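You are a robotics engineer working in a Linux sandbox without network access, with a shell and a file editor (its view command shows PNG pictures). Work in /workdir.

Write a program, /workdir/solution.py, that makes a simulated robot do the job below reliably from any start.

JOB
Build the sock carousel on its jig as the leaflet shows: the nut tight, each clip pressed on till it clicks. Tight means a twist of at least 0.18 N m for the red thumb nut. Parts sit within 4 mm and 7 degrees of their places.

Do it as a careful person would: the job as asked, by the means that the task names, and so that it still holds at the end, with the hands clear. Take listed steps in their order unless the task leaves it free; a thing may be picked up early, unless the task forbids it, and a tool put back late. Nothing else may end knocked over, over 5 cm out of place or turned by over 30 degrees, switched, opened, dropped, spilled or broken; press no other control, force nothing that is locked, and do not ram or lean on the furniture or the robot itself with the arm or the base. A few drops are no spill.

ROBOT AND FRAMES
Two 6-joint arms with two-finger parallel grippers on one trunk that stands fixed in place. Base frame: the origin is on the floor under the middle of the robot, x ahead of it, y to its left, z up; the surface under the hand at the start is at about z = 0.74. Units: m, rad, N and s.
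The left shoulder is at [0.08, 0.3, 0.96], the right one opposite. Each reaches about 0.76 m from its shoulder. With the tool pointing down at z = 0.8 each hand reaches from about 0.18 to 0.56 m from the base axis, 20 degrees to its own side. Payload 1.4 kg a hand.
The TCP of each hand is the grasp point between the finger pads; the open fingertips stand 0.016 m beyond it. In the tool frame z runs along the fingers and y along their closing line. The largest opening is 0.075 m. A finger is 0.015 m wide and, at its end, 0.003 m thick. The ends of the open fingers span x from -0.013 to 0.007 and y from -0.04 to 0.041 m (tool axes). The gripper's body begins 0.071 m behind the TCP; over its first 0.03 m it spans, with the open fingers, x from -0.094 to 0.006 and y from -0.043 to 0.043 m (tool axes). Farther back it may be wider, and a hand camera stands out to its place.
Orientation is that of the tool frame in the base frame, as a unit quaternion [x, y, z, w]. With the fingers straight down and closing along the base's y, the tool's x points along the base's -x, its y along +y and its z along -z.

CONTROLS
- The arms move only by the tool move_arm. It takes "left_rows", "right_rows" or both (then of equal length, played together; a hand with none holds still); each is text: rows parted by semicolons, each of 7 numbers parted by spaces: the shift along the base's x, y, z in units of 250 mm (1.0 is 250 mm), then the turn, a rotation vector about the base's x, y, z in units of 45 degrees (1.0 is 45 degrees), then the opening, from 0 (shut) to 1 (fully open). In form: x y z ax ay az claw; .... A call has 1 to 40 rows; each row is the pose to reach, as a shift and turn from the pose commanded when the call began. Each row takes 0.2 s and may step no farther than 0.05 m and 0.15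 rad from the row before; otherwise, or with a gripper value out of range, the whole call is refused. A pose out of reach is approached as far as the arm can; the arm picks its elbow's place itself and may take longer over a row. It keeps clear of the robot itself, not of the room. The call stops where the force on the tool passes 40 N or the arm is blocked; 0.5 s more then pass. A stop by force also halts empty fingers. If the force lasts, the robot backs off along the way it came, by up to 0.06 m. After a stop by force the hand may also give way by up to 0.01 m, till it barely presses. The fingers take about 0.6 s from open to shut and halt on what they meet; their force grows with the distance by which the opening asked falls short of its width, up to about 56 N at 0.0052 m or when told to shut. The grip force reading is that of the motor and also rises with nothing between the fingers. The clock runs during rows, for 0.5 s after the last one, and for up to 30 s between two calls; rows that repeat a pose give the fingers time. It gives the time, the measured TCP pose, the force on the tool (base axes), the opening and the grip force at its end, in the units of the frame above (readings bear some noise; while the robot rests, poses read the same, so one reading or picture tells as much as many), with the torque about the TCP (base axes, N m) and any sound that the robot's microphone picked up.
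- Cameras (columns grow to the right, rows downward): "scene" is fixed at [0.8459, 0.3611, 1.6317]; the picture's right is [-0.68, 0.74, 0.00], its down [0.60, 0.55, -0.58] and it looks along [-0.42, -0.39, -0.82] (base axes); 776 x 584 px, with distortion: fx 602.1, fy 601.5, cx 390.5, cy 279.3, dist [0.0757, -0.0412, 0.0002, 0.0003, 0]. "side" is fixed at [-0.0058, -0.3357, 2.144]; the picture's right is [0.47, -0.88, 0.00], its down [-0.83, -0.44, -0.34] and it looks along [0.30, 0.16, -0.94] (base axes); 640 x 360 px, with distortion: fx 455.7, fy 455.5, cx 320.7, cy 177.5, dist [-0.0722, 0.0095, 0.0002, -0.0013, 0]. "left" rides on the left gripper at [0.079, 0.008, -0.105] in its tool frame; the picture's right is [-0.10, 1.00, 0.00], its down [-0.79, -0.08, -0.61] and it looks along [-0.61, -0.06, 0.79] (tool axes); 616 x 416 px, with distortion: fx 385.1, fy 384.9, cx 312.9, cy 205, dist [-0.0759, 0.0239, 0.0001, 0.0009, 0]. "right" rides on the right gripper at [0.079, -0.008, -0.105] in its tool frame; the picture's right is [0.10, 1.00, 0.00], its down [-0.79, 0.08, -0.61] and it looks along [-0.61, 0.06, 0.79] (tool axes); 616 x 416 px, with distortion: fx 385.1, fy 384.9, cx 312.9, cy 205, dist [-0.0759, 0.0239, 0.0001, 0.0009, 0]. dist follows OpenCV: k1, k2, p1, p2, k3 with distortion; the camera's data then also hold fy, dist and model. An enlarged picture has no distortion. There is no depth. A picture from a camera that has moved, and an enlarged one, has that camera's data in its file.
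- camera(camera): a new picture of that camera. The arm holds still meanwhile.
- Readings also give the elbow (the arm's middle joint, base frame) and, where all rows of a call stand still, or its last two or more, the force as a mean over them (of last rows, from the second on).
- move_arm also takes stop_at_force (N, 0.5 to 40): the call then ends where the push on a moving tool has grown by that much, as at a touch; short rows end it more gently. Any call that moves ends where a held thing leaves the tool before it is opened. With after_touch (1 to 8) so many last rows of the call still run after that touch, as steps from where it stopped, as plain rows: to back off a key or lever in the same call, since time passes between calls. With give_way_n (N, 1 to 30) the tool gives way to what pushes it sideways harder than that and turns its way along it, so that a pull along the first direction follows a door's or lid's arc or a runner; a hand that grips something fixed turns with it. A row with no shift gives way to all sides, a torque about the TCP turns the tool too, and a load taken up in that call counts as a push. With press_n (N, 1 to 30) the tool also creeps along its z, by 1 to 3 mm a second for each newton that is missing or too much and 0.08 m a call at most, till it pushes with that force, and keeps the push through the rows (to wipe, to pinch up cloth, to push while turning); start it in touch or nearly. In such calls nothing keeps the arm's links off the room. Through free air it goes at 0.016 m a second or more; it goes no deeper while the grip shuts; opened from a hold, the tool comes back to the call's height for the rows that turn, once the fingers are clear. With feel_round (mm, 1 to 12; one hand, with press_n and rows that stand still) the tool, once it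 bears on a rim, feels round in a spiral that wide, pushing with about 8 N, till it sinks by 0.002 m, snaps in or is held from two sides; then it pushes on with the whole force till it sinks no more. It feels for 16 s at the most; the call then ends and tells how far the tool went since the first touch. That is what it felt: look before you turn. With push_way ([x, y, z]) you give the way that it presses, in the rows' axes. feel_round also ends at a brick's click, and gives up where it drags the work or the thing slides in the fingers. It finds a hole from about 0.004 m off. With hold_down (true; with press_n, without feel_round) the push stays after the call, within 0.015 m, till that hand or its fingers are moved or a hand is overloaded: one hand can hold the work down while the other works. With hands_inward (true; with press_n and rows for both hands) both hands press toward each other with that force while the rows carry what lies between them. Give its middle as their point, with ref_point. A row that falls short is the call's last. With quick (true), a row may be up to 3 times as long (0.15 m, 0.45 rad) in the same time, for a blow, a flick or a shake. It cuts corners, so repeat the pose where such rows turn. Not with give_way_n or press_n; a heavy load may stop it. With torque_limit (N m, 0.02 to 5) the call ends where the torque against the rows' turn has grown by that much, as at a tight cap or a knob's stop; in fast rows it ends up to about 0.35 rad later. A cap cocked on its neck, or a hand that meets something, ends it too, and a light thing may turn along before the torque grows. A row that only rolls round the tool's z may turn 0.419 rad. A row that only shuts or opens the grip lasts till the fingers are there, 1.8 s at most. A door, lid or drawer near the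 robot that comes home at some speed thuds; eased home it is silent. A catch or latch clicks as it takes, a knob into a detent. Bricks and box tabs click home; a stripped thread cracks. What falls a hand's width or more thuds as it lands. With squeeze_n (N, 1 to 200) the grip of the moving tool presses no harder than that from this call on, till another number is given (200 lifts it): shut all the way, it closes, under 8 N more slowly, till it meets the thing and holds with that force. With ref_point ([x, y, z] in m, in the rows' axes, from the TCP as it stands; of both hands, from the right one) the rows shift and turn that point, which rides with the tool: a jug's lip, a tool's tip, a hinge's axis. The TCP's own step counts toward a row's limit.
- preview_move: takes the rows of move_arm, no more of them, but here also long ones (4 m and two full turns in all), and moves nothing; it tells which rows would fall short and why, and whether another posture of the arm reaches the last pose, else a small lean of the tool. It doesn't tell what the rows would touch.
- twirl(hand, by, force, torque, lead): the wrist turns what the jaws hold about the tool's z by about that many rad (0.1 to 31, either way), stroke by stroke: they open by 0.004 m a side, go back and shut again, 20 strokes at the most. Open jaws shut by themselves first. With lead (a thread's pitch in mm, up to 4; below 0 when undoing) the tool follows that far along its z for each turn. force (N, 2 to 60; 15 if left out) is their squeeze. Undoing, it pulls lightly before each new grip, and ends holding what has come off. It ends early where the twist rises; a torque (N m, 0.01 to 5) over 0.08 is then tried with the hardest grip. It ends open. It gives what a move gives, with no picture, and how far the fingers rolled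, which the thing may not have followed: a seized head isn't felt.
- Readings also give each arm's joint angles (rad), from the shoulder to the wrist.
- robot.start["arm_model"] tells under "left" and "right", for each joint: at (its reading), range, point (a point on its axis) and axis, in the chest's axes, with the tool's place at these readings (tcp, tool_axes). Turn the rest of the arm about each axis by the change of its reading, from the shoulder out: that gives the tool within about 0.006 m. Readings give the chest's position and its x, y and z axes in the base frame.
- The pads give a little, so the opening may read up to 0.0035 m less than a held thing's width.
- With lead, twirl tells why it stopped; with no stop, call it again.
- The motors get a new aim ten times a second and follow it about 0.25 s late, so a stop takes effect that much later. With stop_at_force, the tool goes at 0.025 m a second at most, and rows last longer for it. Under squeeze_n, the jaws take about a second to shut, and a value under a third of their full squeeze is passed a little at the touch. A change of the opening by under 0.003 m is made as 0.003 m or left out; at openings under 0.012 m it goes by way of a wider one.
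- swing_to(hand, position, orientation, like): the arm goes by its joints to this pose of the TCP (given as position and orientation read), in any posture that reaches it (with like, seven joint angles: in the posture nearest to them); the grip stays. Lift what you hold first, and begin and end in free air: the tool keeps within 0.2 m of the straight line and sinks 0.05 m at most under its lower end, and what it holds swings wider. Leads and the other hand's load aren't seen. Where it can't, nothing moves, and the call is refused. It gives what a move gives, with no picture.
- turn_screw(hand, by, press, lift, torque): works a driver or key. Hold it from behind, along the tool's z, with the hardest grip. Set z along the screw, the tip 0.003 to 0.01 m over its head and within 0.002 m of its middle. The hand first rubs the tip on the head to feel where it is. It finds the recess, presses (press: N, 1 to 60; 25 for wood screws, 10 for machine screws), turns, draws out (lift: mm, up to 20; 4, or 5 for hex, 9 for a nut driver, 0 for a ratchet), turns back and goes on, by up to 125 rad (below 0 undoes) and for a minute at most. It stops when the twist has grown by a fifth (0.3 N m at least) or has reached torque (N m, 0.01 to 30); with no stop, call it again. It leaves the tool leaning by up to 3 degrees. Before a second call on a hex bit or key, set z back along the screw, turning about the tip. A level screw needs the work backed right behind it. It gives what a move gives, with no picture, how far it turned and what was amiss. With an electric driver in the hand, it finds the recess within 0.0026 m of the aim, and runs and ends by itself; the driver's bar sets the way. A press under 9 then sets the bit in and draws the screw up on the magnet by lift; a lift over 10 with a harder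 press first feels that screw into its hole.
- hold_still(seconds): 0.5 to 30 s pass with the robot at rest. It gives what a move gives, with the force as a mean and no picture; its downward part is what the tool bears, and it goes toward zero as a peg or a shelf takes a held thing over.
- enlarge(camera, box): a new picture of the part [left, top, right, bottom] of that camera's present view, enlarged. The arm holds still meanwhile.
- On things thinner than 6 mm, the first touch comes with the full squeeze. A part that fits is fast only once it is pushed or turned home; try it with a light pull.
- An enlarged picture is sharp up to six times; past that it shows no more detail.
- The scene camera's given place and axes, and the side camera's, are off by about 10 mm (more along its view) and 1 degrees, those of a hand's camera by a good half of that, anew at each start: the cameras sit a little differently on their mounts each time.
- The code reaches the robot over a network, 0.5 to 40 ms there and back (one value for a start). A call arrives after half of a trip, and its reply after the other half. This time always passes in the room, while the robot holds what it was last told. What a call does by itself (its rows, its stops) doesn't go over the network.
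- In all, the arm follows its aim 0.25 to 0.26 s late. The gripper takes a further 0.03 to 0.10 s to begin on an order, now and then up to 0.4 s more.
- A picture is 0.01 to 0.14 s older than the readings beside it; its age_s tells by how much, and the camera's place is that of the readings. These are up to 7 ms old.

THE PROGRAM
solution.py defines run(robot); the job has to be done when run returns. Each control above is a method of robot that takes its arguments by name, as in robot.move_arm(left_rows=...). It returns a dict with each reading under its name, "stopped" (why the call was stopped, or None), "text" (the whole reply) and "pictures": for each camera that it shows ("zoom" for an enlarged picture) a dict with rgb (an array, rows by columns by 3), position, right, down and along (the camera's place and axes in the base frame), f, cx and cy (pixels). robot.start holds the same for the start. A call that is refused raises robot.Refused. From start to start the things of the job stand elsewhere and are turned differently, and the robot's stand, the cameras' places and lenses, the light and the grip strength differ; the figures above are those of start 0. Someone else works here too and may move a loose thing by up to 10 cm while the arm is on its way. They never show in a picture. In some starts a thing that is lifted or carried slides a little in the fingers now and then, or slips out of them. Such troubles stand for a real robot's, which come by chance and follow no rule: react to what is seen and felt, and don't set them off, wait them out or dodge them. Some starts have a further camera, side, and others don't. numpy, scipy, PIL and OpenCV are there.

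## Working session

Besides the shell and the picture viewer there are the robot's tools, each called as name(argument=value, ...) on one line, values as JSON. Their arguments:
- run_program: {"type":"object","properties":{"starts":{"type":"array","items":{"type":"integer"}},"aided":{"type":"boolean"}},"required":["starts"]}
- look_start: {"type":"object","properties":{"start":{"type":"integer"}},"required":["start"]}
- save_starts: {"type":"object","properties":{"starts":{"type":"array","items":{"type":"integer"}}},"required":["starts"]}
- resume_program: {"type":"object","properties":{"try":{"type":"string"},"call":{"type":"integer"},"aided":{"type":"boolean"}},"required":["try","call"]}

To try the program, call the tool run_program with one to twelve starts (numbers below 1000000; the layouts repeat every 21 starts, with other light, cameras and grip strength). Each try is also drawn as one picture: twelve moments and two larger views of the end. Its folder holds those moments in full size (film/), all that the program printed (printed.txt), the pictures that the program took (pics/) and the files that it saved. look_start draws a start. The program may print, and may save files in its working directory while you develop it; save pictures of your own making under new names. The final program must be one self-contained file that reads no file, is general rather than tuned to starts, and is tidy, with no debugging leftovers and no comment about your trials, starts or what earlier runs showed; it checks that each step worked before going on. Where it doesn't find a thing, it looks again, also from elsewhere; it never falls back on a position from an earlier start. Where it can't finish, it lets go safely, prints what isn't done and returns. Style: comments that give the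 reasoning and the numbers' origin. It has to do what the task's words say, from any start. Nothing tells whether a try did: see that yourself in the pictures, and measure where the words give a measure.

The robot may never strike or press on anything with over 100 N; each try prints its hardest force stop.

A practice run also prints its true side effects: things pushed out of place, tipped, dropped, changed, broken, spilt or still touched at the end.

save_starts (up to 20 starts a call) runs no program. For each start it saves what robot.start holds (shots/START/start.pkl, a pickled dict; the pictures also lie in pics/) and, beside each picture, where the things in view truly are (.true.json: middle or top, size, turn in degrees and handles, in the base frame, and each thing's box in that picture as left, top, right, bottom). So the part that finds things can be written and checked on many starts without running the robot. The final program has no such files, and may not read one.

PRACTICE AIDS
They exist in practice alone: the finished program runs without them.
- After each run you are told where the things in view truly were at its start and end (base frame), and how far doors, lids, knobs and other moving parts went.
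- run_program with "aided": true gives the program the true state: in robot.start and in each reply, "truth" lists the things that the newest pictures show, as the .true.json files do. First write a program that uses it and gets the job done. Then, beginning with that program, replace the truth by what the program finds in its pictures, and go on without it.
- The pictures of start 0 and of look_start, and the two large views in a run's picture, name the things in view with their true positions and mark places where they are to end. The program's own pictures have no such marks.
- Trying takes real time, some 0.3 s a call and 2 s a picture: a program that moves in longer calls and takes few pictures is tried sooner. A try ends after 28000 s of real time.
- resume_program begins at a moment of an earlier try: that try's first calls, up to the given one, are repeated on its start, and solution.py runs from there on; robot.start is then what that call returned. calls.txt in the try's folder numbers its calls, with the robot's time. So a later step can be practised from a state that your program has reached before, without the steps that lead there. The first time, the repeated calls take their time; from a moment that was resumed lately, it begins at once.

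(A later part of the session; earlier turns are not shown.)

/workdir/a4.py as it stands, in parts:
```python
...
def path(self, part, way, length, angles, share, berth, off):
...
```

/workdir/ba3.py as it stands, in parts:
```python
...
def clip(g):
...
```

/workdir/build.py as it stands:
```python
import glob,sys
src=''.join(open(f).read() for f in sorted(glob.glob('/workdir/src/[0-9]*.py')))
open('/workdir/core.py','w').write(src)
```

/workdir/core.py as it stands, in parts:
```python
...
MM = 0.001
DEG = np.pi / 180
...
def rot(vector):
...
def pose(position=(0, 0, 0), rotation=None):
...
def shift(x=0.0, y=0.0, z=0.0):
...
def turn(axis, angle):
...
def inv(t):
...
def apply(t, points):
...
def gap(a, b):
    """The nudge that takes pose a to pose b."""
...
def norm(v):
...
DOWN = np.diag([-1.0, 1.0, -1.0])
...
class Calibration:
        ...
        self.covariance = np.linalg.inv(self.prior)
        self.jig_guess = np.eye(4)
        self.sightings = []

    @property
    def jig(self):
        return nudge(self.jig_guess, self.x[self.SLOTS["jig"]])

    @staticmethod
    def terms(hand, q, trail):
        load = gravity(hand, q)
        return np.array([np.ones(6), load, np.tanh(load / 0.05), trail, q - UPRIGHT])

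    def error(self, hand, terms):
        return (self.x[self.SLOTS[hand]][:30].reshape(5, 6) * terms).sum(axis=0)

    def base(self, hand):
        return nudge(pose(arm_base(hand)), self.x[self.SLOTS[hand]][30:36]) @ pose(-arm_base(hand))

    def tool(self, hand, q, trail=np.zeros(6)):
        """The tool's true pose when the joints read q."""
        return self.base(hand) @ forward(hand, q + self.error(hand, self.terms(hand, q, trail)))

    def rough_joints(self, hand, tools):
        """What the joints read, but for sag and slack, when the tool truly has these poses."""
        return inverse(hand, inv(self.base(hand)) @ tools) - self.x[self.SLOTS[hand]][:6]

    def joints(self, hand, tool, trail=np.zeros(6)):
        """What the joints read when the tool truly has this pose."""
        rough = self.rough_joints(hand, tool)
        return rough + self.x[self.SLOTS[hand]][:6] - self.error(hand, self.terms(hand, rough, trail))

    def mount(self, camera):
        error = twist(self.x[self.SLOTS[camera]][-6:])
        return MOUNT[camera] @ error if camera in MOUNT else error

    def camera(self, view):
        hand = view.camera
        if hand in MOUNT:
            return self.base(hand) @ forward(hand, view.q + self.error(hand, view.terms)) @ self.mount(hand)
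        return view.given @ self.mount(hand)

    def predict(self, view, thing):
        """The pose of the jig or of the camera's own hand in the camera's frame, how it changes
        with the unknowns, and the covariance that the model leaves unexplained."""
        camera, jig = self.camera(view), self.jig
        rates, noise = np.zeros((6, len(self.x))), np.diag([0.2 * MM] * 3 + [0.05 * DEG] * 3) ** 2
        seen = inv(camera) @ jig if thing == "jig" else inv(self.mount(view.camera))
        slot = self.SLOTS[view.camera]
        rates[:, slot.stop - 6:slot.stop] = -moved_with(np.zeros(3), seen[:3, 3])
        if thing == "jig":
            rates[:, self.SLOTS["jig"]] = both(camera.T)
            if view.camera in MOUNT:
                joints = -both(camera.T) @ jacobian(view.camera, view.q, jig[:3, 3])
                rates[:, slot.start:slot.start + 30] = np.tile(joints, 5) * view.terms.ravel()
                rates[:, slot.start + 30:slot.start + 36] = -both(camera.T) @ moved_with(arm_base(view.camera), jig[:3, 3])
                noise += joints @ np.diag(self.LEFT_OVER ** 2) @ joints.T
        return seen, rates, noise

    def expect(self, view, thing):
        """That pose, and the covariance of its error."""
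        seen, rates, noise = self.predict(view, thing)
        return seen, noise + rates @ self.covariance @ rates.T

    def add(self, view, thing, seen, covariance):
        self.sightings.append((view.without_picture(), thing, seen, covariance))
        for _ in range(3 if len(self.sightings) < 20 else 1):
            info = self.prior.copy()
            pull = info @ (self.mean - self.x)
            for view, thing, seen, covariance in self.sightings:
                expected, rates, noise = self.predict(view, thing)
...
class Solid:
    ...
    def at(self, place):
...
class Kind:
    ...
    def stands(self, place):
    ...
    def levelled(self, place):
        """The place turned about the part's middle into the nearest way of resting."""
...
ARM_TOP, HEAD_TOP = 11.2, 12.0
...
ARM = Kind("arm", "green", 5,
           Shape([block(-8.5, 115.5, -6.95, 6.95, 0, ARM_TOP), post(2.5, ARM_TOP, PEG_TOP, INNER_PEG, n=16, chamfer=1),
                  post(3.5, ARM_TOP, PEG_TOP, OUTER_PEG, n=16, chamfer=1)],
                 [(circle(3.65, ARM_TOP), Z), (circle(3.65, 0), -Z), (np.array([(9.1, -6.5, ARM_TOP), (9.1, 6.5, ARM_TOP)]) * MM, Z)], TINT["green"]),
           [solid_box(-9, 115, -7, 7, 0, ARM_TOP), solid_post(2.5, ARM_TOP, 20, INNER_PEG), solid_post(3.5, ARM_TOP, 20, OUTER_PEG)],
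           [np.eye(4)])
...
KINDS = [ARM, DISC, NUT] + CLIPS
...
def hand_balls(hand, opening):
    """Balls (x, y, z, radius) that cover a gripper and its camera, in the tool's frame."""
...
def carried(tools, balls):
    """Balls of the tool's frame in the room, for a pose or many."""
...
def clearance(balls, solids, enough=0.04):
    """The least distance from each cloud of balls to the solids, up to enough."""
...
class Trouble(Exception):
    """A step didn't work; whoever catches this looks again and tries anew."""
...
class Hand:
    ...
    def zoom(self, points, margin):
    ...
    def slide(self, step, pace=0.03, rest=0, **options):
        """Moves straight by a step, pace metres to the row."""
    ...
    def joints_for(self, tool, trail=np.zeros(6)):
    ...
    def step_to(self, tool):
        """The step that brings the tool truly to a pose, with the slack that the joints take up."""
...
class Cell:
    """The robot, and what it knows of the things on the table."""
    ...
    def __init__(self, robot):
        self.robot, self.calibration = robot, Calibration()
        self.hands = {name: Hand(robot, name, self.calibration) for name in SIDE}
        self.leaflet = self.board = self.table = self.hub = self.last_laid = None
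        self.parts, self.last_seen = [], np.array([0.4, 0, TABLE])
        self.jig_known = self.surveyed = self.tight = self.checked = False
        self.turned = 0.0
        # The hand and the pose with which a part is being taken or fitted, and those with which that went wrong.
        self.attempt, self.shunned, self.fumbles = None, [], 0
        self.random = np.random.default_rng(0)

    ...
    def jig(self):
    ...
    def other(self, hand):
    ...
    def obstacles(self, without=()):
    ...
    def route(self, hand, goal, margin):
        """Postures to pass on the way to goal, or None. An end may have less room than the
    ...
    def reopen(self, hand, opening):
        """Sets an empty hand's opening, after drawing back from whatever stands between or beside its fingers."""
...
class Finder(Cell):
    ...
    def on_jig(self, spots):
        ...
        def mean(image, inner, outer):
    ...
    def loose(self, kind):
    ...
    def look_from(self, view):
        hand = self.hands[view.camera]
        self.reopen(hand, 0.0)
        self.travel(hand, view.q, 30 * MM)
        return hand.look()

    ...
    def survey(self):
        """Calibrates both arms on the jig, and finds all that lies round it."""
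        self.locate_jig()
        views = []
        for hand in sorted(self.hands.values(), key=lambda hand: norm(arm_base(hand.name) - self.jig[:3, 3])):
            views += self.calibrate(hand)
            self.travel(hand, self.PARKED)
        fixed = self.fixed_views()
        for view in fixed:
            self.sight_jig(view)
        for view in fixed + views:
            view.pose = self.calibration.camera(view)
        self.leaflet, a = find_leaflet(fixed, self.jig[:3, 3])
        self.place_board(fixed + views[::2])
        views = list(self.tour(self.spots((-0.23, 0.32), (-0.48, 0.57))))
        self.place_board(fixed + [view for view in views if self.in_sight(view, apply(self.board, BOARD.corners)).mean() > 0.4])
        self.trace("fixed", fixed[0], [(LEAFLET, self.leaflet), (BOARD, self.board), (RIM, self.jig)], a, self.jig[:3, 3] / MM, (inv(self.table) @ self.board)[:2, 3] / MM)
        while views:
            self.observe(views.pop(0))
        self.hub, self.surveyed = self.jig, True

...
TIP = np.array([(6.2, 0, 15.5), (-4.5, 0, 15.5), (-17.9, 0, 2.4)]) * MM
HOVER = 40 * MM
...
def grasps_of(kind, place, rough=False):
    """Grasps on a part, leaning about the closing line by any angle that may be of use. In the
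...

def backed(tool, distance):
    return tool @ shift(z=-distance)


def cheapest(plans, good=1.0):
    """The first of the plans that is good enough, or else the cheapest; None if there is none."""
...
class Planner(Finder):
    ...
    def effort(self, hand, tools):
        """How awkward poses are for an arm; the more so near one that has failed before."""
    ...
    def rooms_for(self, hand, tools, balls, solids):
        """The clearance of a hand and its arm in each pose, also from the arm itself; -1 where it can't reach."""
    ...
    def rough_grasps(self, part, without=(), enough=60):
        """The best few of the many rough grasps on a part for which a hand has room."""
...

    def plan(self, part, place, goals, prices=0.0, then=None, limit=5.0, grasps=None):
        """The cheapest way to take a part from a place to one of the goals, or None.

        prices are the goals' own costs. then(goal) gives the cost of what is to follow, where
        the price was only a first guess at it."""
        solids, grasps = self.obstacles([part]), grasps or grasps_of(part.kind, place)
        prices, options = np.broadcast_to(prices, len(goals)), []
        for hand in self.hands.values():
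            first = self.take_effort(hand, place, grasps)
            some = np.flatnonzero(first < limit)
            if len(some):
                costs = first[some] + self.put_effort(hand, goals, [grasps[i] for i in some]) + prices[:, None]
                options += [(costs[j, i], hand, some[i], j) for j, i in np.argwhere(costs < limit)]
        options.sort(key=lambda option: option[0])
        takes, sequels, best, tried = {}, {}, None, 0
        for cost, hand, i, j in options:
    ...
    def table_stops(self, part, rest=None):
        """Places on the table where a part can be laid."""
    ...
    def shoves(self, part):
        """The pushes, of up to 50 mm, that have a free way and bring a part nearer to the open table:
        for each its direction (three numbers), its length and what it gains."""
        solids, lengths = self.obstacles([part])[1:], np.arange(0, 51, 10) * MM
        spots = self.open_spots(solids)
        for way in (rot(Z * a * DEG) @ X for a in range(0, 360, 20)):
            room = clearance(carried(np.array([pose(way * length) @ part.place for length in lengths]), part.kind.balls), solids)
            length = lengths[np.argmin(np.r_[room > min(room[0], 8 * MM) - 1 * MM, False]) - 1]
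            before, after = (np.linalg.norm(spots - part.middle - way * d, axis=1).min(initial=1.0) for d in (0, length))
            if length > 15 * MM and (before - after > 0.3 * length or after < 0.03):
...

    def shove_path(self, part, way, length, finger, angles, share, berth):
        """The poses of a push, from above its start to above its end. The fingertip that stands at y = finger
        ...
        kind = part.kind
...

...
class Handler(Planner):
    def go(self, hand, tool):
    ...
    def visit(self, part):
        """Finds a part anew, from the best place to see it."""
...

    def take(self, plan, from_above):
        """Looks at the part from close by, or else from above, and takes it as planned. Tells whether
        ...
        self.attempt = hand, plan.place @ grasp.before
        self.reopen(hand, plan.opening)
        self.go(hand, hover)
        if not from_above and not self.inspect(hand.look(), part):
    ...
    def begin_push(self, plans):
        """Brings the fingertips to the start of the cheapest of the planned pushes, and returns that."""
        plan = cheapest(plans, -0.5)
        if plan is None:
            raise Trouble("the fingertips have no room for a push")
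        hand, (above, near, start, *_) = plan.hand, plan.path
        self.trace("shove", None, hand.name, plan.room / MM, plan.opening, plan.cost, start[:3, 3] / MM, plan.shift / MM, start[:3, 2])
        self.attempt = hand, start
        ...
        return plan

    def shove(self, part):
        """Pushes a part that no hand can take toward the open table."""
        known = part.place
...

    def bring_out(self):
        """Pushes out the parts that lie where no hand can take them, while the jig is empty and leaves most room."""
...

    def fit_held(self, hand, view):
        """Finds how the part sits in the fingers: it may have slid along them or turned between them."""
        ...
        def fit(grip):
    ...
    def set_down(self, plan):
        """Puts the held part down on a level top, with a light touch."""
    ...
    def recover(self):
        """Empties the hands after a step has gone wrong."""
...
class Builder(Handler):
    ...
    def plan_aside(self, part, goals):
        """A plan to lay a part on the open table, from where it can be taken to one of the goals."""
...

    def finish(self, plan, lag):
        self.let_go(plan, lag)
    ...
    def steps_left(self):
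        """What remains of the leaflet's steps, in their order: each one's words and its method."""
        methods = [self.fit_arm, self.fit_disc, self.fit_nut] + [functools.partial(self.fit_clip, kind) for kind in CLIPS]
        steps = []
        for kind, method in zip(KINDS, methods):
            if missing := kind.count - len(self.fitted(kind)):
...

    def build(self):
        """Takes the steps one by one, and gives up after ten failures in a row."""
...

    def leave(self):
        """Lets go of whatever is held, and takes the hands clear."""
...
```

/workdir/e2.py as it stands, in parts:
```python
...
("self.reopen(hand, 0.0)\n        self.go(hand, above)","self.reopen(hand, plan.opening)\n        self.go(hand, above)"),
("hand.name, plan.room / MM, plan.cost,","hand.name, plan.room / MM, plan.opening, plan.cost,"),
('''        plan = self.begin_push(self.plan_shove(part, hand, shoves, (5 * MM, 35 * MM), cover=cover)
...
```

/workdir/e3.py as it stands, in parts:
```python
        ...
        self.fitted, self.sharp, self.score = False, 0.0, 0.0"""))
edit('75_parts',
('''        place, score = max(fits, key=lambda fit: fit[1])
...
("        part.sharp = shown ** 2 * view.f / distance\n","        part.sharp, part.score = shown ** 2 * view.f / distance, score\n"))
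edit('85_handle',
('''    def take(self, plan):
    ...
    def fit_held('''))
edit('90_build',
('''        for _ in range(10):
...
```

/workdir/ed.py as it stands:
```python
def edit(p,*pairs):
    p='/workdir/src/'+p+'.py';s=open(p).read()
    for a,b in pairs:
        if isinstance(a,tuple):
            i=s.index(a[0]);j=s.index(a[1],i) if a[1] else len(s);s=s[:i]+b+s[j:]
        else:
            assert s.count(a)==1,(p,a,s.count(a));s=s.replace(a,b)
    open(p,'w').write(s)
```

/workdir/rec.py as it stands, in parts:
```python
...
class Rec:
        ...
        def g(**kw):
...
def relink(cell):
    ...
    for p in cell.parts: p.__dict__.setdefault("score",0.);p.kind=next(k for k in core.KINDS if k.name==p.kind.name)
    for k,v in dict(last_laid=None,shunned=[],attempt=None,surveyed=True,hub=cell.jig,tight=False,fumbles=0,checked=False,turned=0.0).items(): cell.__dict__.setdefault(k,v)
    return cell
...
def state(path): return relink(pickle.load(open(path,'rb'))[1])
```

```bash
cd /workdir; for s in 21 63 42 84 105 39 60 81; do echo "== $s"; awk '/bring out/{f=1} f' runs/036_start$s/trace.txt | grep -v " seen " | cut -c1-150; done
```

```text
== 21
94 step bring out sim 142 wall 204 cpu 19
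97 pin [64. 15. 27.  8.] 1.0 0.996 [ 604.7 -123.1  743.5] -2.979
== 63
98 step bring out sim 155 wall 217 cpu 18
== 42
88 step bring out sim 141 wall 206 cpu 19
92 pin [71. 16. 33. 10.] 1.0 0.962 [ 604.7 -124.7  746.1] -2.36
92 shove right 2.291 0.04 2.859 [635.4 -95.3 769.4] [-5.1 -8.9  0. ] [ 0.3  0.7 -0.7]
100 shoved [ 1.5  7.5 -0.7] [ 2.6  0.2 -2.2]
107 pin [59. 71. 47. 34.] 0.45 0.993 [ 585.9 -135.2  748.1] -3.11
110 pin [79. 26. 35. 12.] 1.0 0.969 [ 586.4 -134.8  747.5] -1.7
== 84
94 step bring out sim 158 wall 227 cpu 19
== 105
94 step bring out sim 164 wall 225 cpu 18
99 pin [65. 14. 35.  8.] 1.0 0.986 [ 606.9 -119.9  744.9] -3.099
99 shove right 0.857 0.04 4.115 [635.6 -94.3 768.1] [ -7.4 -12.7   0. ] [ 0.4  0.7 -0.6]
107 shoved [2.1 9.6 1.1] [4.2 0.9 1.1]
== 39
85 step bring out sim 152 wall 212 cpu 17
88 pin [68. 25. 39. 16.] 1.0 1.0 [ 177.3 -131.4  748.5] -2.79
88 shove left 1.114 0.0 1.758 [ 195.4 -113.4  760.9] [  8.6 -48.6   0. ] [-0.2 -0.2 -1. ]
95 shoved [2.3 1.8 0.1] [-1.7  3.8  1.7]
100 pin [66. 25. 36. 16.] 1.0 0.988 [ 174.3 -146.9  747.6] -3.067
103 pin [68. 24. 35. 10.] 1.0 1.0 [ 174.3 -146.5  747.9] -2.875
== 60
100 step bring out sim 180 wall 259 cpu 18
106 pin [63. 27. 39. 19.] 1.0 0.998 [ 182.1 -133.1  748.1] -3.307
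106 shove left 2.025 0.0 1.279 [ 193.9 -102.6  760. ] [  5.4 -30.9   0. ] [-0.2 -0.1 -1. ]
113   ! stopped in row 3 (left hand): the force on the tool changed by as much as was asked; the commanded pose now lies on the row's line, as far alo
113 shoved [-7.8 46.6  3.2] [-1.   0.2  1.3]
117 pin [60. 22. 44. 20.] 1.0 1.0 [ 181.2 -130.6  746.8] -3.54
120 pin [63. 22. 40. 21.] 1.0 1.0 [ 181.1 -131.1  748.5] -3.107
120 shove left 2.177 0.0 0.972 [ 196.  -109.8  760.6] [  6.2 -35.4   0. ] [-0.2 -0.1 -1. ]
126   ! stopped in row 6 (left hand): the force on the tool changed by as much as was asked; the commanded pose now lies on the row's line, as far alo
126 shoved [-0.5 12.9  1.6] [ 1.5 -3.7  0.6]
130 pin [62. 21. 35. 14.] 1.0 1.0 [ 178.8 -145.8  746.5] -4.393
134 pin [67. 25. 40. 22.] 1.0 0.999 [ 177.6 -146.   746.7] -2.356
134 shove left 0.364 0.0 3.405 [ 199.3 -133.8  759. ] [ -5.3 -29.9   0. ] [-0.3 -0.2 -0.9]
141   ! stopped in row 3 (left hand): the force on the tool changed by as much as was asked; the commanded pose now lies on the row's line, as far alo
141 shoved [ 8.4 36.1  2.9] [ 1.8 -3.   1.3]
146 pin [69. 29. 39. 12.] 1.0 1.0 [ 177.5 -146.4  748.1] -3.066
149 pin [62. 29. 36. 17.] 1.0 1.0 [ 178.  -145.6  749. ] -2.921
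149 shove left 0.676 0.0 2.757 [ 189.9 -119.8  761.4] [  5.7 -32.5   0. ] [-0.3 -0.2 -0.9]
156   ! stopped in row 4 (left hand): the force on the tool changed by as much as was asked; the commanded pose now lies on the row's line, as far alo
156 shoved [-5.3 39.6  4.6] [ 1.  -1.7  0.2]
161 pin [63. 28. 43. 26.] 0.917 0.998 [ 178.4 -146.6  747.9] -3.193
== 81
84 step bring out sim 141 wall 200 cpu 18
87 pin [69. 24. 38. 11.] 1.0 1.0 [ 181.3 -130.4  748.3] -2.922
87 shove left 1.258 0.0 1.497 [ 196.8 -112.7  760.8] [  8.3 -47.    0. ] [-0.2 -0.3 -0.9]
94   ! stopped in row 4 (left hand): the force on the tool changed by as much as was asked; the commanded pose now lies on the row's line, as far alon
94 shoved [-5.3 40.8  2.3] [ 0.8 -0.7  1.1]
```

```bash
cd /workdir && sed -n 76,143p src/45_things.py
```

```text
TINT = {"green": np.array([0, -1, 0]), "red": np.array([0, 1, -0.4]), "yellow": np.array([0, -0.6, 0.8]), "blue": np.array([0, -0.4, -0.9])}


class Kind:
    """A kind of part. Its origin is the lower mouth of its hole, with z up as it is fitted."""

    def __init__(self, name, colour, count, shape, solids, rests):
        self.name, self.colour, self.count, self.shape, self.solids = name, colour, count, shape, solids
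        self.low, self.high = shape.corners.min(axis=0), shape.corners.max(axis=0)
        self.middle = (self.low + self.high) / 2
        # Balls that stand for the part when it is carried: its corners, and points along its edges.
        ends = shape.corners[shape.edges]
        points = (ends[:, :1] + np.linspace(0, 1, 16)[:, None] * (ends[:, 1:] - ends[:, :1])).reshape(-1, 3)
        points = points[np.unique((points / (6 * MM)).round(), axis=0, return_index=True)[1]]
        self.balls = np.c_[points, np.zeros(len(points))]
        # Points spread through its body, where a picture has to show its colour.
        cloud = grid_of(*(np.linspace(a, b, max(5, int((b - a) / (3 * MM))) + 2)[1:-1] for a, b in zip(self.low, self.high)))
        inside = np.any([(cloud @ p[:, :3].T + p[:, 3]).max(axis=1) < -1 * MM for p in shape.planes], axis=0)
        self.body = cloud[inside][np.random.default_rng(0).permutation(inside.sum())[:60]]
        # The ways it can rest on a level top: its middle over the origin, its length along x.
        self.rests = []
        for rest in rests:
            rest = rest @ pose(-self.middle)
            self.rests.append(shift(z=-apply(rest, shape.corners)[:, 2].min()) @ rest)
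        self.length = np.eye(3)[np.argmax(self.high - self.low)]
        self.round = self.high[0] - self.low[0] == self.high[1] - self.low[1] > self.high[2]

    def stands(self, place):
        return abs(place[2, :3] @ self.length) > 0.85

    def nearest_rest(self, place):
        return min(self.rests, key=lambda rest: norm(np.abs(rest[2, :3]) - np.abs(place[2, :3])))

    def levelled(self, place):
        """The place turned about the part's middle into the nearest way of resting."""
        ups = [Z] + [rest[2, :3] * [side, side, 1] for rest in self.rests for side in (1, -1)]
        up = max(ups, key=lambda up: up @ place[2, :3])
        return place @ pose(self.middle) @ turn(unit(np.cross(up, place[2, :3])), angle_between(up, place[2, :3])) @ pose(-self.middle)


def clip_kind(colour, length, socket, hole, half_width, sections):
    body = np.array([(a * half, b * half_width, z) for a in (1, -1) for b in (1, -1) for z, half in sections]) * MM
    shape = Shape([post(socket, 0, 9.9, n=24), body], [(circle(hole, 0), -Z)], TINT[colour])
    # Lying, it rests on its socket and near the tip of its jaws.
    return Kind(colour + " clip", colour, 5, shape,
                [solid_post(socket, 0, 10), solid_box(-sections[0][1], sections[0][1], -half_width, half_width, 10, length)],
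                [turn(Y, 93 * DEG), turn(Y, 91 * DEG) @ turn(Z, 90 * DEG)])


# An arm's head, round its hole, is a little higher than its bar.
ARM_TOP, HEAD_TOP = 11.2, 12.0
INNER_PEG, OUTER_PEG, PEG_TOP = 51.4, 102.6, 20.0
ARM = Kind("arm", "green", 5,
           Shape([block(-8.5, 115.5, -6.95, 6.95, 0, ARM_TOP), post(2.5, ARM_TOP, PEG_TOP, INNER_PEG, n=16, chamfer=1),
                  post(3.5, ARM_TOP, PEG_TOP, OUTER_PEG, n=16, chamfer=1)],
                 [(circle(3.65, ARM_TOP), Z), (circle(3.65, 0), -Z), (np.array([(9.1, -6.5, ARM_TOP), (9.1, 6.5, ARM_TOP)]) * MM, Z)], TINT["green"]),
           [solid_box(-9, 115, -7, 7, 0, ARM_TOP), solid_post(2.5, ARM_TOP, 20, INNER_PEG), solid_post(3.5, ARM_TOP, 20, OUTER_PEG)],
           [np.eye(4)])
DISC = Kind("clamp disc", "white", 1, Shape([post(27.7, 0, 4, n=40), post(12.8, 4, 12, n=32)], [(circle(4.6, 12), Z), (circle(4.6, 0), -Z)]),
            [solid_post(28, 0, 4), solid_post(13, 4, 12)], [np.eye(4)])
NUT = Kind("thumb nut", "red", 1, Shape([post(7.6, 0, 6, n=24), post(14, 6, 16, n=32)], [(circle(4.2, 16), Z), (circle(4.2, 0), -Z)], TINT["red"]),
           [solid_post(7.6, 0, 6), solid_post(14, 6, 16)], [np.eye(4)])
# A clip's x stands on its two flat faces; the sections give its z and half its thickness there.
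YELLOW = clip_kind("yellow", 47, 6.5, 2.65, 5.85, [(12.9, 6.05), (39.6, 5.0), (47, 2.35)])
BLUE = clip_kind("blue", 56, 8.3, 3.7, 7.5, [(12.8, 7.7), (46.3, 6.4), (56, 3.1)])
CLIPS = [YELLOW, BLUE]
KINDS = [ARM, DISC, NUT] + CLIPS
```

```bash
cd /workdir && cat > e4.py <<'EOF'
from ed import edit
edit('80_plan',
('''def backed(tool, distance):''','''def nose_of(grip):
    """What pushes, in the tool's frame and with z along it: the shut fingertips or, if an arm is
    held by this grip, its free end."""
    if grip is None:
        return pose(TIP[:2].mean(axis=0))
    ends = [grip @ shift(x, 0, ARM_TOP / 2 * MM) @ turn(Y, way * np.pi / 2) for x, way in ((ARM.low[0], -1), (ARM.high[0], 1))]
    return max(ends, key=lambda end: norm(end[:3, 3]))


def backed(tool, distance):'''),
("then=None, limit=5.0, grasps=None):","then=None, limit=5.0, grasps=None, hands=None):"),
("""        prices, options = np.broadcast_to(prices, len(goals)), []
        for hand in self.hands.values():""","""        prices, options = np.broadcast_to(prices, len(goals)), []
        for hand in hands or self.hands.values():"""),
("The pushes, of up to 50 mm,","The pushes, of up to 80 mm,"),
("np.arange(0, 51, 10) * MM","np.arange(0, 81, 10) * MM"),
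(('    def shove_path(',None),'''    @staticmethod
    def shove_path(part, way, length, nose, angles, share, berth):
        """The poses of a nose, given by its balls, from above the start of a push to above its end. It comes
        down a berth away from the part, and meets it at a share of the way from its middle to its end."""
        kind = part.kind
        spots = apply(part.place, kind.middle + share * kind.length * (kind.high - kind.middle)) - np.outer(np.arange(0, 130, 2) * MM, way)
        beside = (np.abs(apply(inv(part.place), spots) - kind.middle) > kind.high - kind.middle).any(axis=1)
        spot, floor = spots[beside.argmax()] - berth * way, apply(part.place, kind.balls[:, :3])[:, 2].min()
        axes = rot(Z * angles[0]) @ rot(Y * angles[1]) @ rot(Z * angles[2]) @ DOWN
        start = pose((*spot[:2], floor + 3 * MM - (nose[:, :3] @ axes[2] - nose[:, 3]).min()), axes)
        middle, end = (pose(way * s * (berth - 5 * MM + length)) @ start for s in (0.5, 1))
        return [backed(start, HOVER), backed(start, 12 * MM), start, middle, end, backed(end, HOVER)]

    def plan_shove(self, part, hand, shoves, berths=(5 * MM, 35 * MM), shares=(-0.8, 0, 0.8), grip=None, cover=with_margin):
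        """A plan to push a part with the fingertips, or with an arm held by this grip; either reaches where a
        grasp has no room. Such places are narrow, so the best of some random tries are varied till they fit.
        berths gives the least and the most berth; shares the first, the best and the last place along the part."""
        solids, back, balls = self.obstacles([part]), inv(nose_of(grip)), cover(hand_balls(hand.name, 0))
        if grip is not None:
            # A degree's turn in the fingers moves an arm's free end by 2 mm.
            balls = np.vstack([cover(hand_balls(hand.name, 2 * ARM.high[1])), carried(grip, ARM.balls) + [0, 0, 0, 2 * MM]])
        nose = carried(back, balls)
        nose = nose[np.linalg.norm(nose[:, :3], axis=1) < 25 * MM]
        # A try: which push, the share of its length, three angles of the nose, the place along the part, the berth.
        low, high = np.array([(0, len(shoves) - 0.01), (0.3, 1), (-4, 4), (0, 70 * DEG), (-4, 4), shares[::2], berths]).T
        tries = self.random.uniform(low, high, (3000, 7))
        for spread in (0.08, 0.05, 0.03, 0.02, 0.01, 0.005, 0.003):
            pushes, some = shoves[tries[:, 0].astype(int)], balls[::4] if spread > 0.01 else balls
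            noses = np.array([self.shove_path(part, push[:3], push[3] * t[1], nose, t[2:5], *t[5:]) for push, t in zip(pushes, tries)])
            paths = noses @ back
            rooms = np.minimum(self.rooms_for(hand, paths, some, solids).min(axis=1), clearance(carried(paths[:, :3], some), part.solids()).min(axis=1))
            # A nose that leans over the part presses it down rather than along, and a push near its end only turns it.
            overhang = 2 * np.maximum(-(noses[:, 0, :3, 2] * pushes[:, :3]).sum(axis=1), 0)
            costs = (np.minimum(self.effort(hand, paths).max(axis=1), 9) + overhang + 2 * np.abs(tries[:, 5] - shares[1])
                     - pushes[:, 4] * tries[:, 1] / 0.03 + np.maximum(2.9 * MM - rooms, 0) / MM)
            best = np.argsort(costs)[:25]
            k, shifts = best[0], pushes[:, :3] * pushes[:, 3:4] * tries[:, 1:2]
            varied = tries[best] + spread * (high - low) * self.random.normal(size=(16, 25, 7))
            tries = np.vstack([tries[best], *np.clip(varied, low, high)])
        return SimpleNamespace(cost=costs[k] + (cover is bare), hand=hand, path=paths[k], shift=shifts[k], room=rooms[k]) if rooms[k] > 0 else None

    def plan_stick(self, part, hand, shoves):
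        """A plan to take a loose arm by one end, so that it points along the fingers and can push a part."""
        plans = []
        for arm in (arm for arm in self.loose(ARM) if arm is not part):
            grasps = [g for g in grasps_of(ARM, arm.place, True) if not g.swivel and not g.tilt and nose_of(inv(g.tool))[2, 3] > 65 * MM]
            plans.append(self.plan(arm, arm.place, [ARM.levelled(arm.place)], grasps=grasps, hands=[hand]))
        plan = cheapest(plans, 0)
        push = plan and self.plan_shove(part, hand, shoves, grip=inv(plan.grasp.tool))
        if push:
            plan.cost = push.cost + plan.cost / 3
            plan.push = push
            return plan
        return None
'''))
edit('85_handle',
("Brings the fingertips to the start","Brings a hand to the start"),
("the fingertips have no room for a push","there is no room for a push"),
("self.reopen(hand, plan.opening)\n        self.go(hand, above)","self.reopen(hand, 0.0)\n        self.go(hand, above)"),
("plan.room / MM, plan.opening, plan.cost,","plan.room / MM, plan.cost,"),
(('''        """Pushes a part that no hand can take''','''    def fit_held('''),'''        """Pushes a part that no hand can take toward the open table: with a loose arm for a stick, or else with the fingertips."""
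        known = part.place
        # What was known of it may have been wrong.
        if not self.visit(part) or norm(apply(known, part.kind.middle) - part.middle) > 6 * MM:
            return
        shoves = np.array(list(self.shoves(part)))
        if not len(shoves) or part.kind.stands(part.place) or self.on_jig(part.middle):
            raise Trouble(f"no {part.kind.name} can be reached")
        stick = cheapest((self.plan_stick(part, hand, shoves) for hand in self.hands.values()), -1.0)
        if stick:
            if not self.take(stick):
                return
            self.fit_held(stick.hand, stick.hand.zoom(apply(stick.hand.tool @ stick.hand.grip, ARM.shape.corners), 8 * MM))
            plans = (self.plan_shove(part, stick.hand, shoves, grip=stick.hand.grip) for _ in range(3))
        else:
            plans = (self.plan_shove(part, hand, shoves, cover=cover) for cover in (with_margin, bare) for hand in self.hands.values())
        plan = self.begin_push(plans)
        hand, (_, _, start, _, end, above) = plan.hand, plan.path
        hand.slide(hand.step_to(end @ inv(start) @ hand.tool), 6 * MM)
        self.trace("shoved", None, gap(end, hand.tool)[:3] / MM, hand.force)
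        hand.slide(hand.step_to(above @ inv(end) @ hand.tool), 0.015)
        part.place, self.fumbles = pose(0.7 * plan.shift) @ part.place, 0
        if stick:
            self.set_down(stick)
        self.last_seen = part.middle
        self.visit(part)

'''),
("def take(self, plan, from_above):","def take(self, plan, from_above=False):"))
edit('90_build',
('''    def finish(self, plan, lag):''','''    def bring_out(self, part):
        """Gets a part from a narrow place onto the open table, or at least nearer to it."""
        plan = self.fumbles < 2 and self.plan_aside(part, self.table_stops(part)[::5])
        if not plan:
            self.shove(part)
        elif self.take(plan):
            self.set_down(plan)

    def prepare(self):
        """Finds all the parts, and brings out those that are hard to get at. That is done first, since the
        empty jig leaves most room and the loose arms can serve as sticks."""
        self.survey()
        easy, searches = [], 0
        for _ in range(12):
            # On the open table a part has hundreds of grasps; with under ten, one more obstacle may leave none.
            easy += [part for part in self.parts if part not in easy and len(self.rough_grasps(part, self.parts, 10)) >= 10]
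            hard = [part for part in self.parts if part not in easy]
            short = [kind for kind in KINDS if len(self.loose(kind)) < kind.count]
            self.trace("prepare", None, [(part.kind.name, (part.middle / MM).round().tolist()) for part in hard], [kind.name for kind in short])
            if short and searches < 3:
                # What the first tour has missed most likely lies half under the jig's rim.
                self.last_seen, searches = self.jig[:3, 3], searches + 1
                self.venture(functools.partial(self.search, short[0], np.inf, short[0].count))
            elif hard:
                self.venture(functools.partial(self.bring_out, self.random.choice(hard)))
            else:
                break
        self.prepared = True

    def finish(self, plan, lag):'''),
("        steps = []\n        for kind, method",'        steps = [] if self.prepared else [("find the parts", self.prepare)]\n        for kind, method'),
(('    def build(self):','    def leave(self):'),'''    def venture(self, action):
        """Runs an action with empty hands. Returns what went wrong, or None; the pose with which it did is then shunned."""
        try:
            self.attempt = None
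            self.recover()
            action()
            return None
        except (Trouble, ValueError, self.robot.Refused) as trouble:
            self.trace("TROUBLE", None, str(trouble), trouble)
            self.shunned += [self.attempt] if self.attempt else []
            return trouble

    def build(self):
        """Takes the steps one by one, and gives up after ten failures in a row."""
        troubles = 0
        while steps := self.steps_left():
            self.trace("step", None, steps[0][0])
            trouble = self.venture(steps[0][1])
            troubles = troubles + 1 if trouble else 0
            if troubles == 10:
                raise trouble

'''))
edit('70_cell',("self.surveyed = self.tight","self.prepared = self.tight"))
edit('75_parts',("self.hub, self.surveyed = self.jig, True","self.hub = self.jig"))
EOF
python e4.py && python build.py && sed -i 's/surveyed=True/prepared=True/' rec.py && cat > a8.py <<'EOF'
from dev import *
import rec,sys,time
Cell.trace=lambda *a:None
def show(c,p,tag):
    print(tag,p.kind.name,p.middle.round(3))
    sh=np.array(list(c.shoves(p)));print(sh.round(3))
    for h in c.hands.values():
          for rep in range(2):
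            t=time.time();st=c.plan_stick(p,h,sh)
            if st:
              s=st.push;n=s.path[2]@nose_of(inv(st.grasp.tool))
              print('  ',h.name,'take',st.part.middle.round(2),round(st.grasp.lean/DEG),(nose_of(inv(st.grasp.tool))[:3,3]/MM).round(),round(st.cost,2),'push',round(s.cost,2),'room',round(s.room/MM,1),'by',(s.shift/MM).round(),'at',(n[:3,3]/MM).round(),n[:3,2].round(2),'tool',s.path[2][:3,2].round(2),round(time.time()-t),flush=True)
              h.held,h.grip,q0=st.part,inv(st.grasp.tool),h.q;h.width=.014;h.q=h.joints_for(shift(z=.04)@st.place@st.grasp.tool);c.other(h).q=c.PARKED
              w=c.route(h,h.joints_for(s.path[0]),.012);h.q=h.joints_for(s.path[-1]);w2=c.route(h,h.joints_for(shift(z=.02)@st.place@st.grasp.tool),.012);print('    routes',w and len(w),w2 and len(w2));h.held=None
            else: print('  ',h.name,None)
f,spot={'0':('runs/033_start63/state111.pkl',(.605,-.125)),'1':('runs/033_start60/state116.pkl',(.18,-.132)),'2':('runs/033_start60/state116.pkl',(.175,-.4)),'3':('runs/036_start42/end.pkl',(.586,-.135))}[sys.argv[1]]
c=rec.state(f)
p=min([q for q in c.parts if not q.fitted],key=lambda q:norm(q.middle[:2]-spot));show(c,p,f)
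EOF
export OMP_NUM_THREADS=1; (python a8.py 0; python a8.py 3) > o1.txt 2>&1 & (python a8.py 1; python a8.py 2) > o2.txt 2>&1; wait; cat o1.txt o2.txt
```

```text
runs/033_start63/state111.pkl blue clip [ 0.604 -0.122  0.747]
[[-0.174 -0.985  0.     0.07   0.063]
 [ 0.174 -0.985  0.     0.06   0.039]]
   left None
   left None
   right None
   right None
runs/036_start42/end.pkl blue clip [ 0.586 -0.135  0.747]
[[-0.174 -0.985  0.     0.08   0.073]
 [ 0.174 -0.985  0.     0.06   0.042]]
   left None
   left None
   right None
   right None
runs/033_start60/state116.pkl blue clip [ 0.182 -0.131  0.748]
[[ 1.     0.     0.     0.03   0.015]
 [-0.174 -0.985  0.     0.08   0.037]
 [ 0.174 -0.985  0.     0.08   0.063]
 [ 0.5   -0.866  0.     0.08   0.079]
 [ 0.766 -0.643  0.     0.08   0.074]
 [ 0.94  -0.342  0.     0.04   0.03 ]]
   left take [0.23 0.42 0.75] 36 [74. -0. 68.] -1.11 push -1.24 room 2.9 by [ 12. -67.   0.] at [ 182. -108.  746.] [-0.03  0.11 -0.99] tool [-0.46 -0.61 -0.64] 6
    routes 4 3
   left take [0.23 0.42 0.75] 36 [74. -0. 68.] -1.08 push -1.2 room 3.0 by [ 11. -60.   0.] at [178. -99. 747.] [-0.13  0.1  -0.99] tool [-0.25 -0.73 -0.63] 5
    routes 4 3
   right take [0.29 0.17 0.75] -36 [-73.   0.  68.] -1.66 push -1.9 room 3.2 by [ 13. -71.   0.] at [ 178. -108.  749.] [-0.1  -0.45 -0.89] tool [-0.47  0.37 -0.8 ] 6
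    routes 3 4
   right take [0.29 0.17 0.75] -36 [-73.   0.  68.] -0.9 push -1.14 room 2.9 by [  8. -45.   0.] at [176. -98. 749.] [-0.11 -0.41 -0.9 ] tool [-0.44  0.42 -0.79] 6
    routes 2 4
runs/033_start60/state116.pkl yellow clip [ 0.178 -0.398  0.748]
[[-0.174 -0.985  0.     0.08   0.042]
 [ 0.174 -0.985  0.     0.08   0.066]]
   left take [0.23 0.42 0.75] 36 [74. -0. 68.] -0.4 push -0.53 room 3.2 by [  6. -33.   0.] at [ 170. -350.  750.] [-0.55 -0.31 -0.78] tool [-0.14 -0.95 -0.28] 8
    routes 4 4
   left take [0.23 0.42 0.75] 36 [74. -0. 68.] -0.62 push -0.74 room 2.5 by [-11. -65.   0.] at [ 182. -372.  751.] [-0.49 -0.39 -0.78] tool [-0.11 -0.97 -0.2 ] 8
    routes 5 2
   right take [0.29 0.17 0.75] -36 [-73.   0.  68.] -1.97 push -2.21 room 3.2 by [ 14. -79.   0.] at [ 169. -349.  752.] [-0.37 -0.68 -0.64] tool [-0.41  0.19 -0.89] 9
    routes 3 3
   right take [0.29 0.17 0.75] -36 [-73.   0.  68.] -1.95 push -2.19 room 3.2 by [ 14. -79.   0.] at [ 171. -358.  751.] [-0.47 -0.5  -0.73] tool [-0.38  0.4  -0.84] 9
    routes 3 3
```

```bash
cd /workdir && ls && wc -l src/*.py && cat a8.py && cat dev.py && cat full.py
```

```text
G.pkl
__pycache__
a1.py
a10.py
a11.py
a12.py
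a13.py
a14.py
a15.py
a2.py
a3.py
a4.py
a5.py
a6.py
a7.py
a8.py
a9.py
ak.py
alltruth.pkl
arms.pkl
ba1.pkl
ba1.py
ba2.py
ba3.py
blue.pkl
build.py
cal0.pkl
cal1.py
cal2.py
cal8.pkl
core.py
cs.py
d1.py
d2.py
d3.py
d4.py
det.py
dev.py
disc.pkl
e1.py
e2.py
e3.py
e4.py
e5.py
e6.py
e7.py
ed.py
feas.py
fing.pkl
fing.py
fing2.py
full.py
hard.py
held.pkl
kin0.py
kin1.pkl
kin1.py
kin2.py
kin3.py
layout.pkl
mk.py
montage.py
ms.py
nut.pkl
nut2.pkl
nv.py
o1.txt
o2.txt
off.py
off2.py
p1.py
parts.pkl
pics
pz.pkl
pz.py
q1.py
q2.py
q3.py
q4.py
q5.py
q6.py
q7.py
q8.py
q9.py
rec.py
ref1.py
ref2.py
rel.py
runs
s1.txt
s2.pkl
s2.txt
s2old.pkl
sc.py
scenes.pkl
shots
show.py
sim.py
solution.py
src
src_bak_033
src_bak_ctx3
src_bak_ctx4
start0
stats.py
t.py
t1.py
t2.py
tg.py
tight.pkl
top0.py
tru.py
ts.pkl
ts.py
ts2.py
tt.sh
tv.py
v
xl.py
    95 src/10_base.py
    71 src/20_shape.py
   227 src/30_view.py
   219 src/40_arm.py
   153 src/45_things.py
    78 src/50_find.py
    81 src/55_room.py
   149 src/60_hand.py
   257 src/70_cell.py
   383 src/75_parts.py
   333 src/80_plan.py
   382 src/85_handle.py
   486 src/90_build.py
  2914 total
from dev import *
import rec,sys,time
Cell.trace=lambda *a:None
def show(c,p,tag):
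    print(tag,p.kind.name,p.middle.round(3))
    sh=np.array(list(c.shoves(p)));print(sh.round(3))
    for h in c.hands.values():
          for rep in range(2):
            t=time.time();st=c.plan_stick(p,h,sh)
            if st:
              s=st.push;n=s.path[2]@nose_of(inv(st.grasp.tool))
              print('  ',h.name,'take',st.part.middle.round(2),round(st.grasp.lean/DEG),(nose_of(inv(st.grasp.tool))[:3,3]/MM).round(),round(st.cost,2),'push',round(s.cost,2),'room',round(s.room/MM,1),'by',(s.shift/MM).round(),'at',(n[:3,3]/MM).round(),n[:3,2].round(2),'tool',s.path[2][:3,2].round(2),round(time.time()-t),flush=True)
              h.held,h.grip,q0=st.part,inv(st.grasp.tool),h.q;h.width=.014;h.q=h.joints_for(shift(z=.04)@st.place@st.grasp.tool);c.other(h).q=c.PARKED
              w=c.route(h,h.joints_for(s.path[0]),.012);h.q=h.joints_for(s.path[-1]);w2=c.route(h,h.joints_for(shift(z=.02)@st.place@st.grasp.tool),.012);print('    routes',w and len(w),w2 and len(w2));h.held=None
            else: print('  ',h.name,None)
f,spot={'0':('runs/033_start63/state111.pkl',(.605,-.125)),'1':('runs/033_start60/state116.pkl',(.18,-.132)),'2':('runs/033_start60/state116.pkl',(.175,-.4)),'3':('runs/036_start42/end.pkl',(.586,-.135))}[sys.argv[1]]
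c=rec.state(f)
p=min([q for q in c.parts if not q.fitted],key=lambda q:norm(q.middle[:2]-spot));show(c,p,f)
from core import *
import pickle
from PIL import Image
np.set_printoptions(precision=3,suppress=True,linewidth=170)
def draw(view,items,scale=1,box=None):
    im=cv2.resize(view.rgb,None,fx=scale,fy=scale,interpolation=cv2.INTER_CUBIC)
    for it in items:
        shape,seen=it[:2];bl=it[2] if len(it)>2 else ();col=it[3] if len(it)>3 else (255,0,255)
        e=Edges(view,shape,seen,bl,spacing=4/scale)
        for u in (e.uv+.5)*scale-.5: cv2.circle(im,(int(round(u[0]*16)),int(round(u[1]*16))),10,col,-1,cv2.LINE_AA,4)
    if box is not None: im=im[int(box[1]*scale):int(box[3]*scale),int(box[0]*scale):int(box[2]*scale)]
    return im
def grid(ims,out,cols=3,w=None,labels=None):
    if w: ims=[cv2.resize(i,(w,int(i.shape[0]*w/i.shape[1])),interpolation=cv2.INTER_AREA if w<i.shape[1] else cv2.INTER_CUBIC) for i in ims]
    H=max(i.shape[0] for i in ims);W=max(i.shape[1] for i in ims);rows=-(-len(ims)//cols)
    M=np.zeros((rows*H,cols*W,3),np.uint8)
    for k,i in enumerate(ims):
        y,x=k//cols*H,k%cols*W;M[y:y+i.shape[0],x:x+i.shape[1]]=i
        cv2.putText(M,str(labels[k] if labels else k),(x+4,y+16),0,.5,(255,255,0),1,cv2.LINE_AA)
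    Image.fromarray(M).save(out)
def loadpic(path):
    import json
    d=json.load(open(path+'.json'));d['rgb']=np.array(Image.open(path+'.png').convert('RGB'));return d
def tcp(r,h): return pose(r[h+'_position'],Rotation.from_quat(r[h+'_orientation']).as_matrix())
def ba(items,make,G,free,iters=4,reach=4,prior=(.004,.004,.01,.06,.06,.06),gsig=2.):
    """items: list of dict(views=[(view,Tcam_from_group,blockers)],S=pose); make(g)->list of shapes' (pieces,marks)"""
    G=dict(G)
    for it in range(iters):
        defs=make(G);shapes=[Shape(*d) for d in defs]
        def corners(g): return [np.vstack(list(d[0])+[m[0] for m in d[1]]) for d in make(g)]
        c0=corners(G);dc=[[(b-a)/1e-3 for a,b in zip(c0,corners({**G,k:G[k]+1e-3}))] for k in free]
        H=np.eye(len(free))/gsig**2;b=np.zeros(len(free));back=[];sc=[]
        for item in items:
            S=item['S'];A=[];B=[];r=[];w=[]
            for v,T,bl in item['views']:
                for si,sh in enumerate(shapes):
                    e=Edges(v,sh,T@S,bl,3.)
                    if len(e)<8: continue
                    e.search(reach+1);miss,ww=e.match(T@S,max(.8,reach/3));o=e.offsets(T@S)
                    A.append(np.array([e.offsets(T@nudge(S,s))-o for s in np.eye(6)*1e-6]).T*1e6)
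                    p0=e.points;cols=[]
                    for d in dc:
                        dd=d[si][sh.edges[e.edge]];e.points=p0+1e-2*(dd[:,0]*(1-e.share[:,None])+dd[:,1]*e.share[:,None]);cols.append((e.offsets(T@S)-o)*100)
                    B.append(np.array(cols).T);r.append(miss);w.append(ww)
            A,B,r,w=np.vstack(A),np.vstack(B),np.concatenate(r),np.concatenate(w);item['score']=w.mean();sc.append(w.mean())
            Hi=np.linalg.inv(A.T@(A*w[:,None])+np.diag(np.array(item.get('prior',prior))**-2.));AB=A.T@(B*w[:,None]);ar=A.T@(r*w)
            H+=B.T@(B*w[:,None])-AB.T@Hi@AB;b+=B.T@(r*w)-AB.T@Hi@ar;back.append((Hi,AB,ar))
        d=np.linalg.solve(H,b)
        for k,x in zip(free,d): G[k]+=x
        for item,(Hi,AB,ar) in zip(items,back): item['S']=nudge(item['S'],Hi@(ar-AB@d))
    print('score',np.round(np.mean(sc),3),{k:round(float(v),2) for k,v in G.items()})
    return G
def full(v):
    r,g,b=np.log(cv2.GaussianBlur(v.rgb.astype(np.float32),(0,0),0.8)+12).transpose(2,0,1)
    v.tones=np.dstack([(r+g+b)/3,1.2*(r-g),0.9*(r+g)/2-0.9*b]);v.known_slopes={};return v
NAMED={'hub':HUB,'rim':RIM,'leaflet':LEAFLET,'board':BOARD,**{k.name:k.shape for k in KINDS}}
class Tracer:
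    """dev: logs to trace.txt, streams views to views.pkl, saves the state at each step"""
    def __init__(s): s.f=open('trace.txt','w');s.v=open('views.pkl','wb');s.last=None;s.troubles=[]
    def line(s,*a): print(*[np.round(x,1) if isinstance(x,np.ndarray) else round(x,3) if isinstance(x,float) else x for x in a],file=s.f,flush=True)
    def __call__(s,cell,tag,view,*a):
        import rec,time
        n=cell.robot.n;cell.robot.note=s.line
        if view is not None:
            things,a=a[0],a[1:]
            pickle.dump((n,tag,rec.slim(view),[(next(k for k,x in NAMED.items() if x is sh),p) for sh,p in things],{h.name:(h.grip,h.held and h.held.kind.name) for h in cell.hands.values()}),s.v);s.v.flush()
        if tag=='step': rec.save(cell,f'state{n}.pkl');a+=('sim',round(cell.robot.time),'wall',round(time.time()-cell.robot.t0),'cpu',round(time.process_time()))
        if tag=='TROUBLE' and isinstance(a[1],ValueError): import traceback;s.line(''.join(traceback.format_exception(a[1])));a=('VALUEERROR '+a[0],)
        if tag=='TROUBLE': a=a[:1];s.troubles.append(f'{n} {a[0]}');rec.save(cell,f'trouble{n}.pkl')
        s.line(n,tag,*a)
def dev_run(robot,state=None,action=None):
    import rec,traceback,time
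    cv2.setNumThreads(1);tr=Tracer();Cell.trace=lambda s,*a:tr(s,*a)
    c=rec.load(state,robot) if state else Builder(rec.Rec(robot));c.robot.note=tr.line
    try:
        if not state and action: c.survey()
        action(c) if action else c.build()
    except Exception as e:
        tr.line(traceback.format_exc());print('CRASH',repr(e))
    if not action:
        try: c.leave()
        except Exception as e: tr.line(traceback.format_exc())
    rec.save(c,'end.pkl')
    print([len(c.fitted(k)) for k in KINDS],c.robot.n,'calls, wall',round(time.time()-c.robot.t0),'cpu',round(time.process_time()),tr.troubles[:8])
import sys,os
os.environ['OMP_NUM_THREADS']='1'
sys.path.insert(0,'/workdir')
from dev import *
def run(robot):
    dev_run(robot)
```

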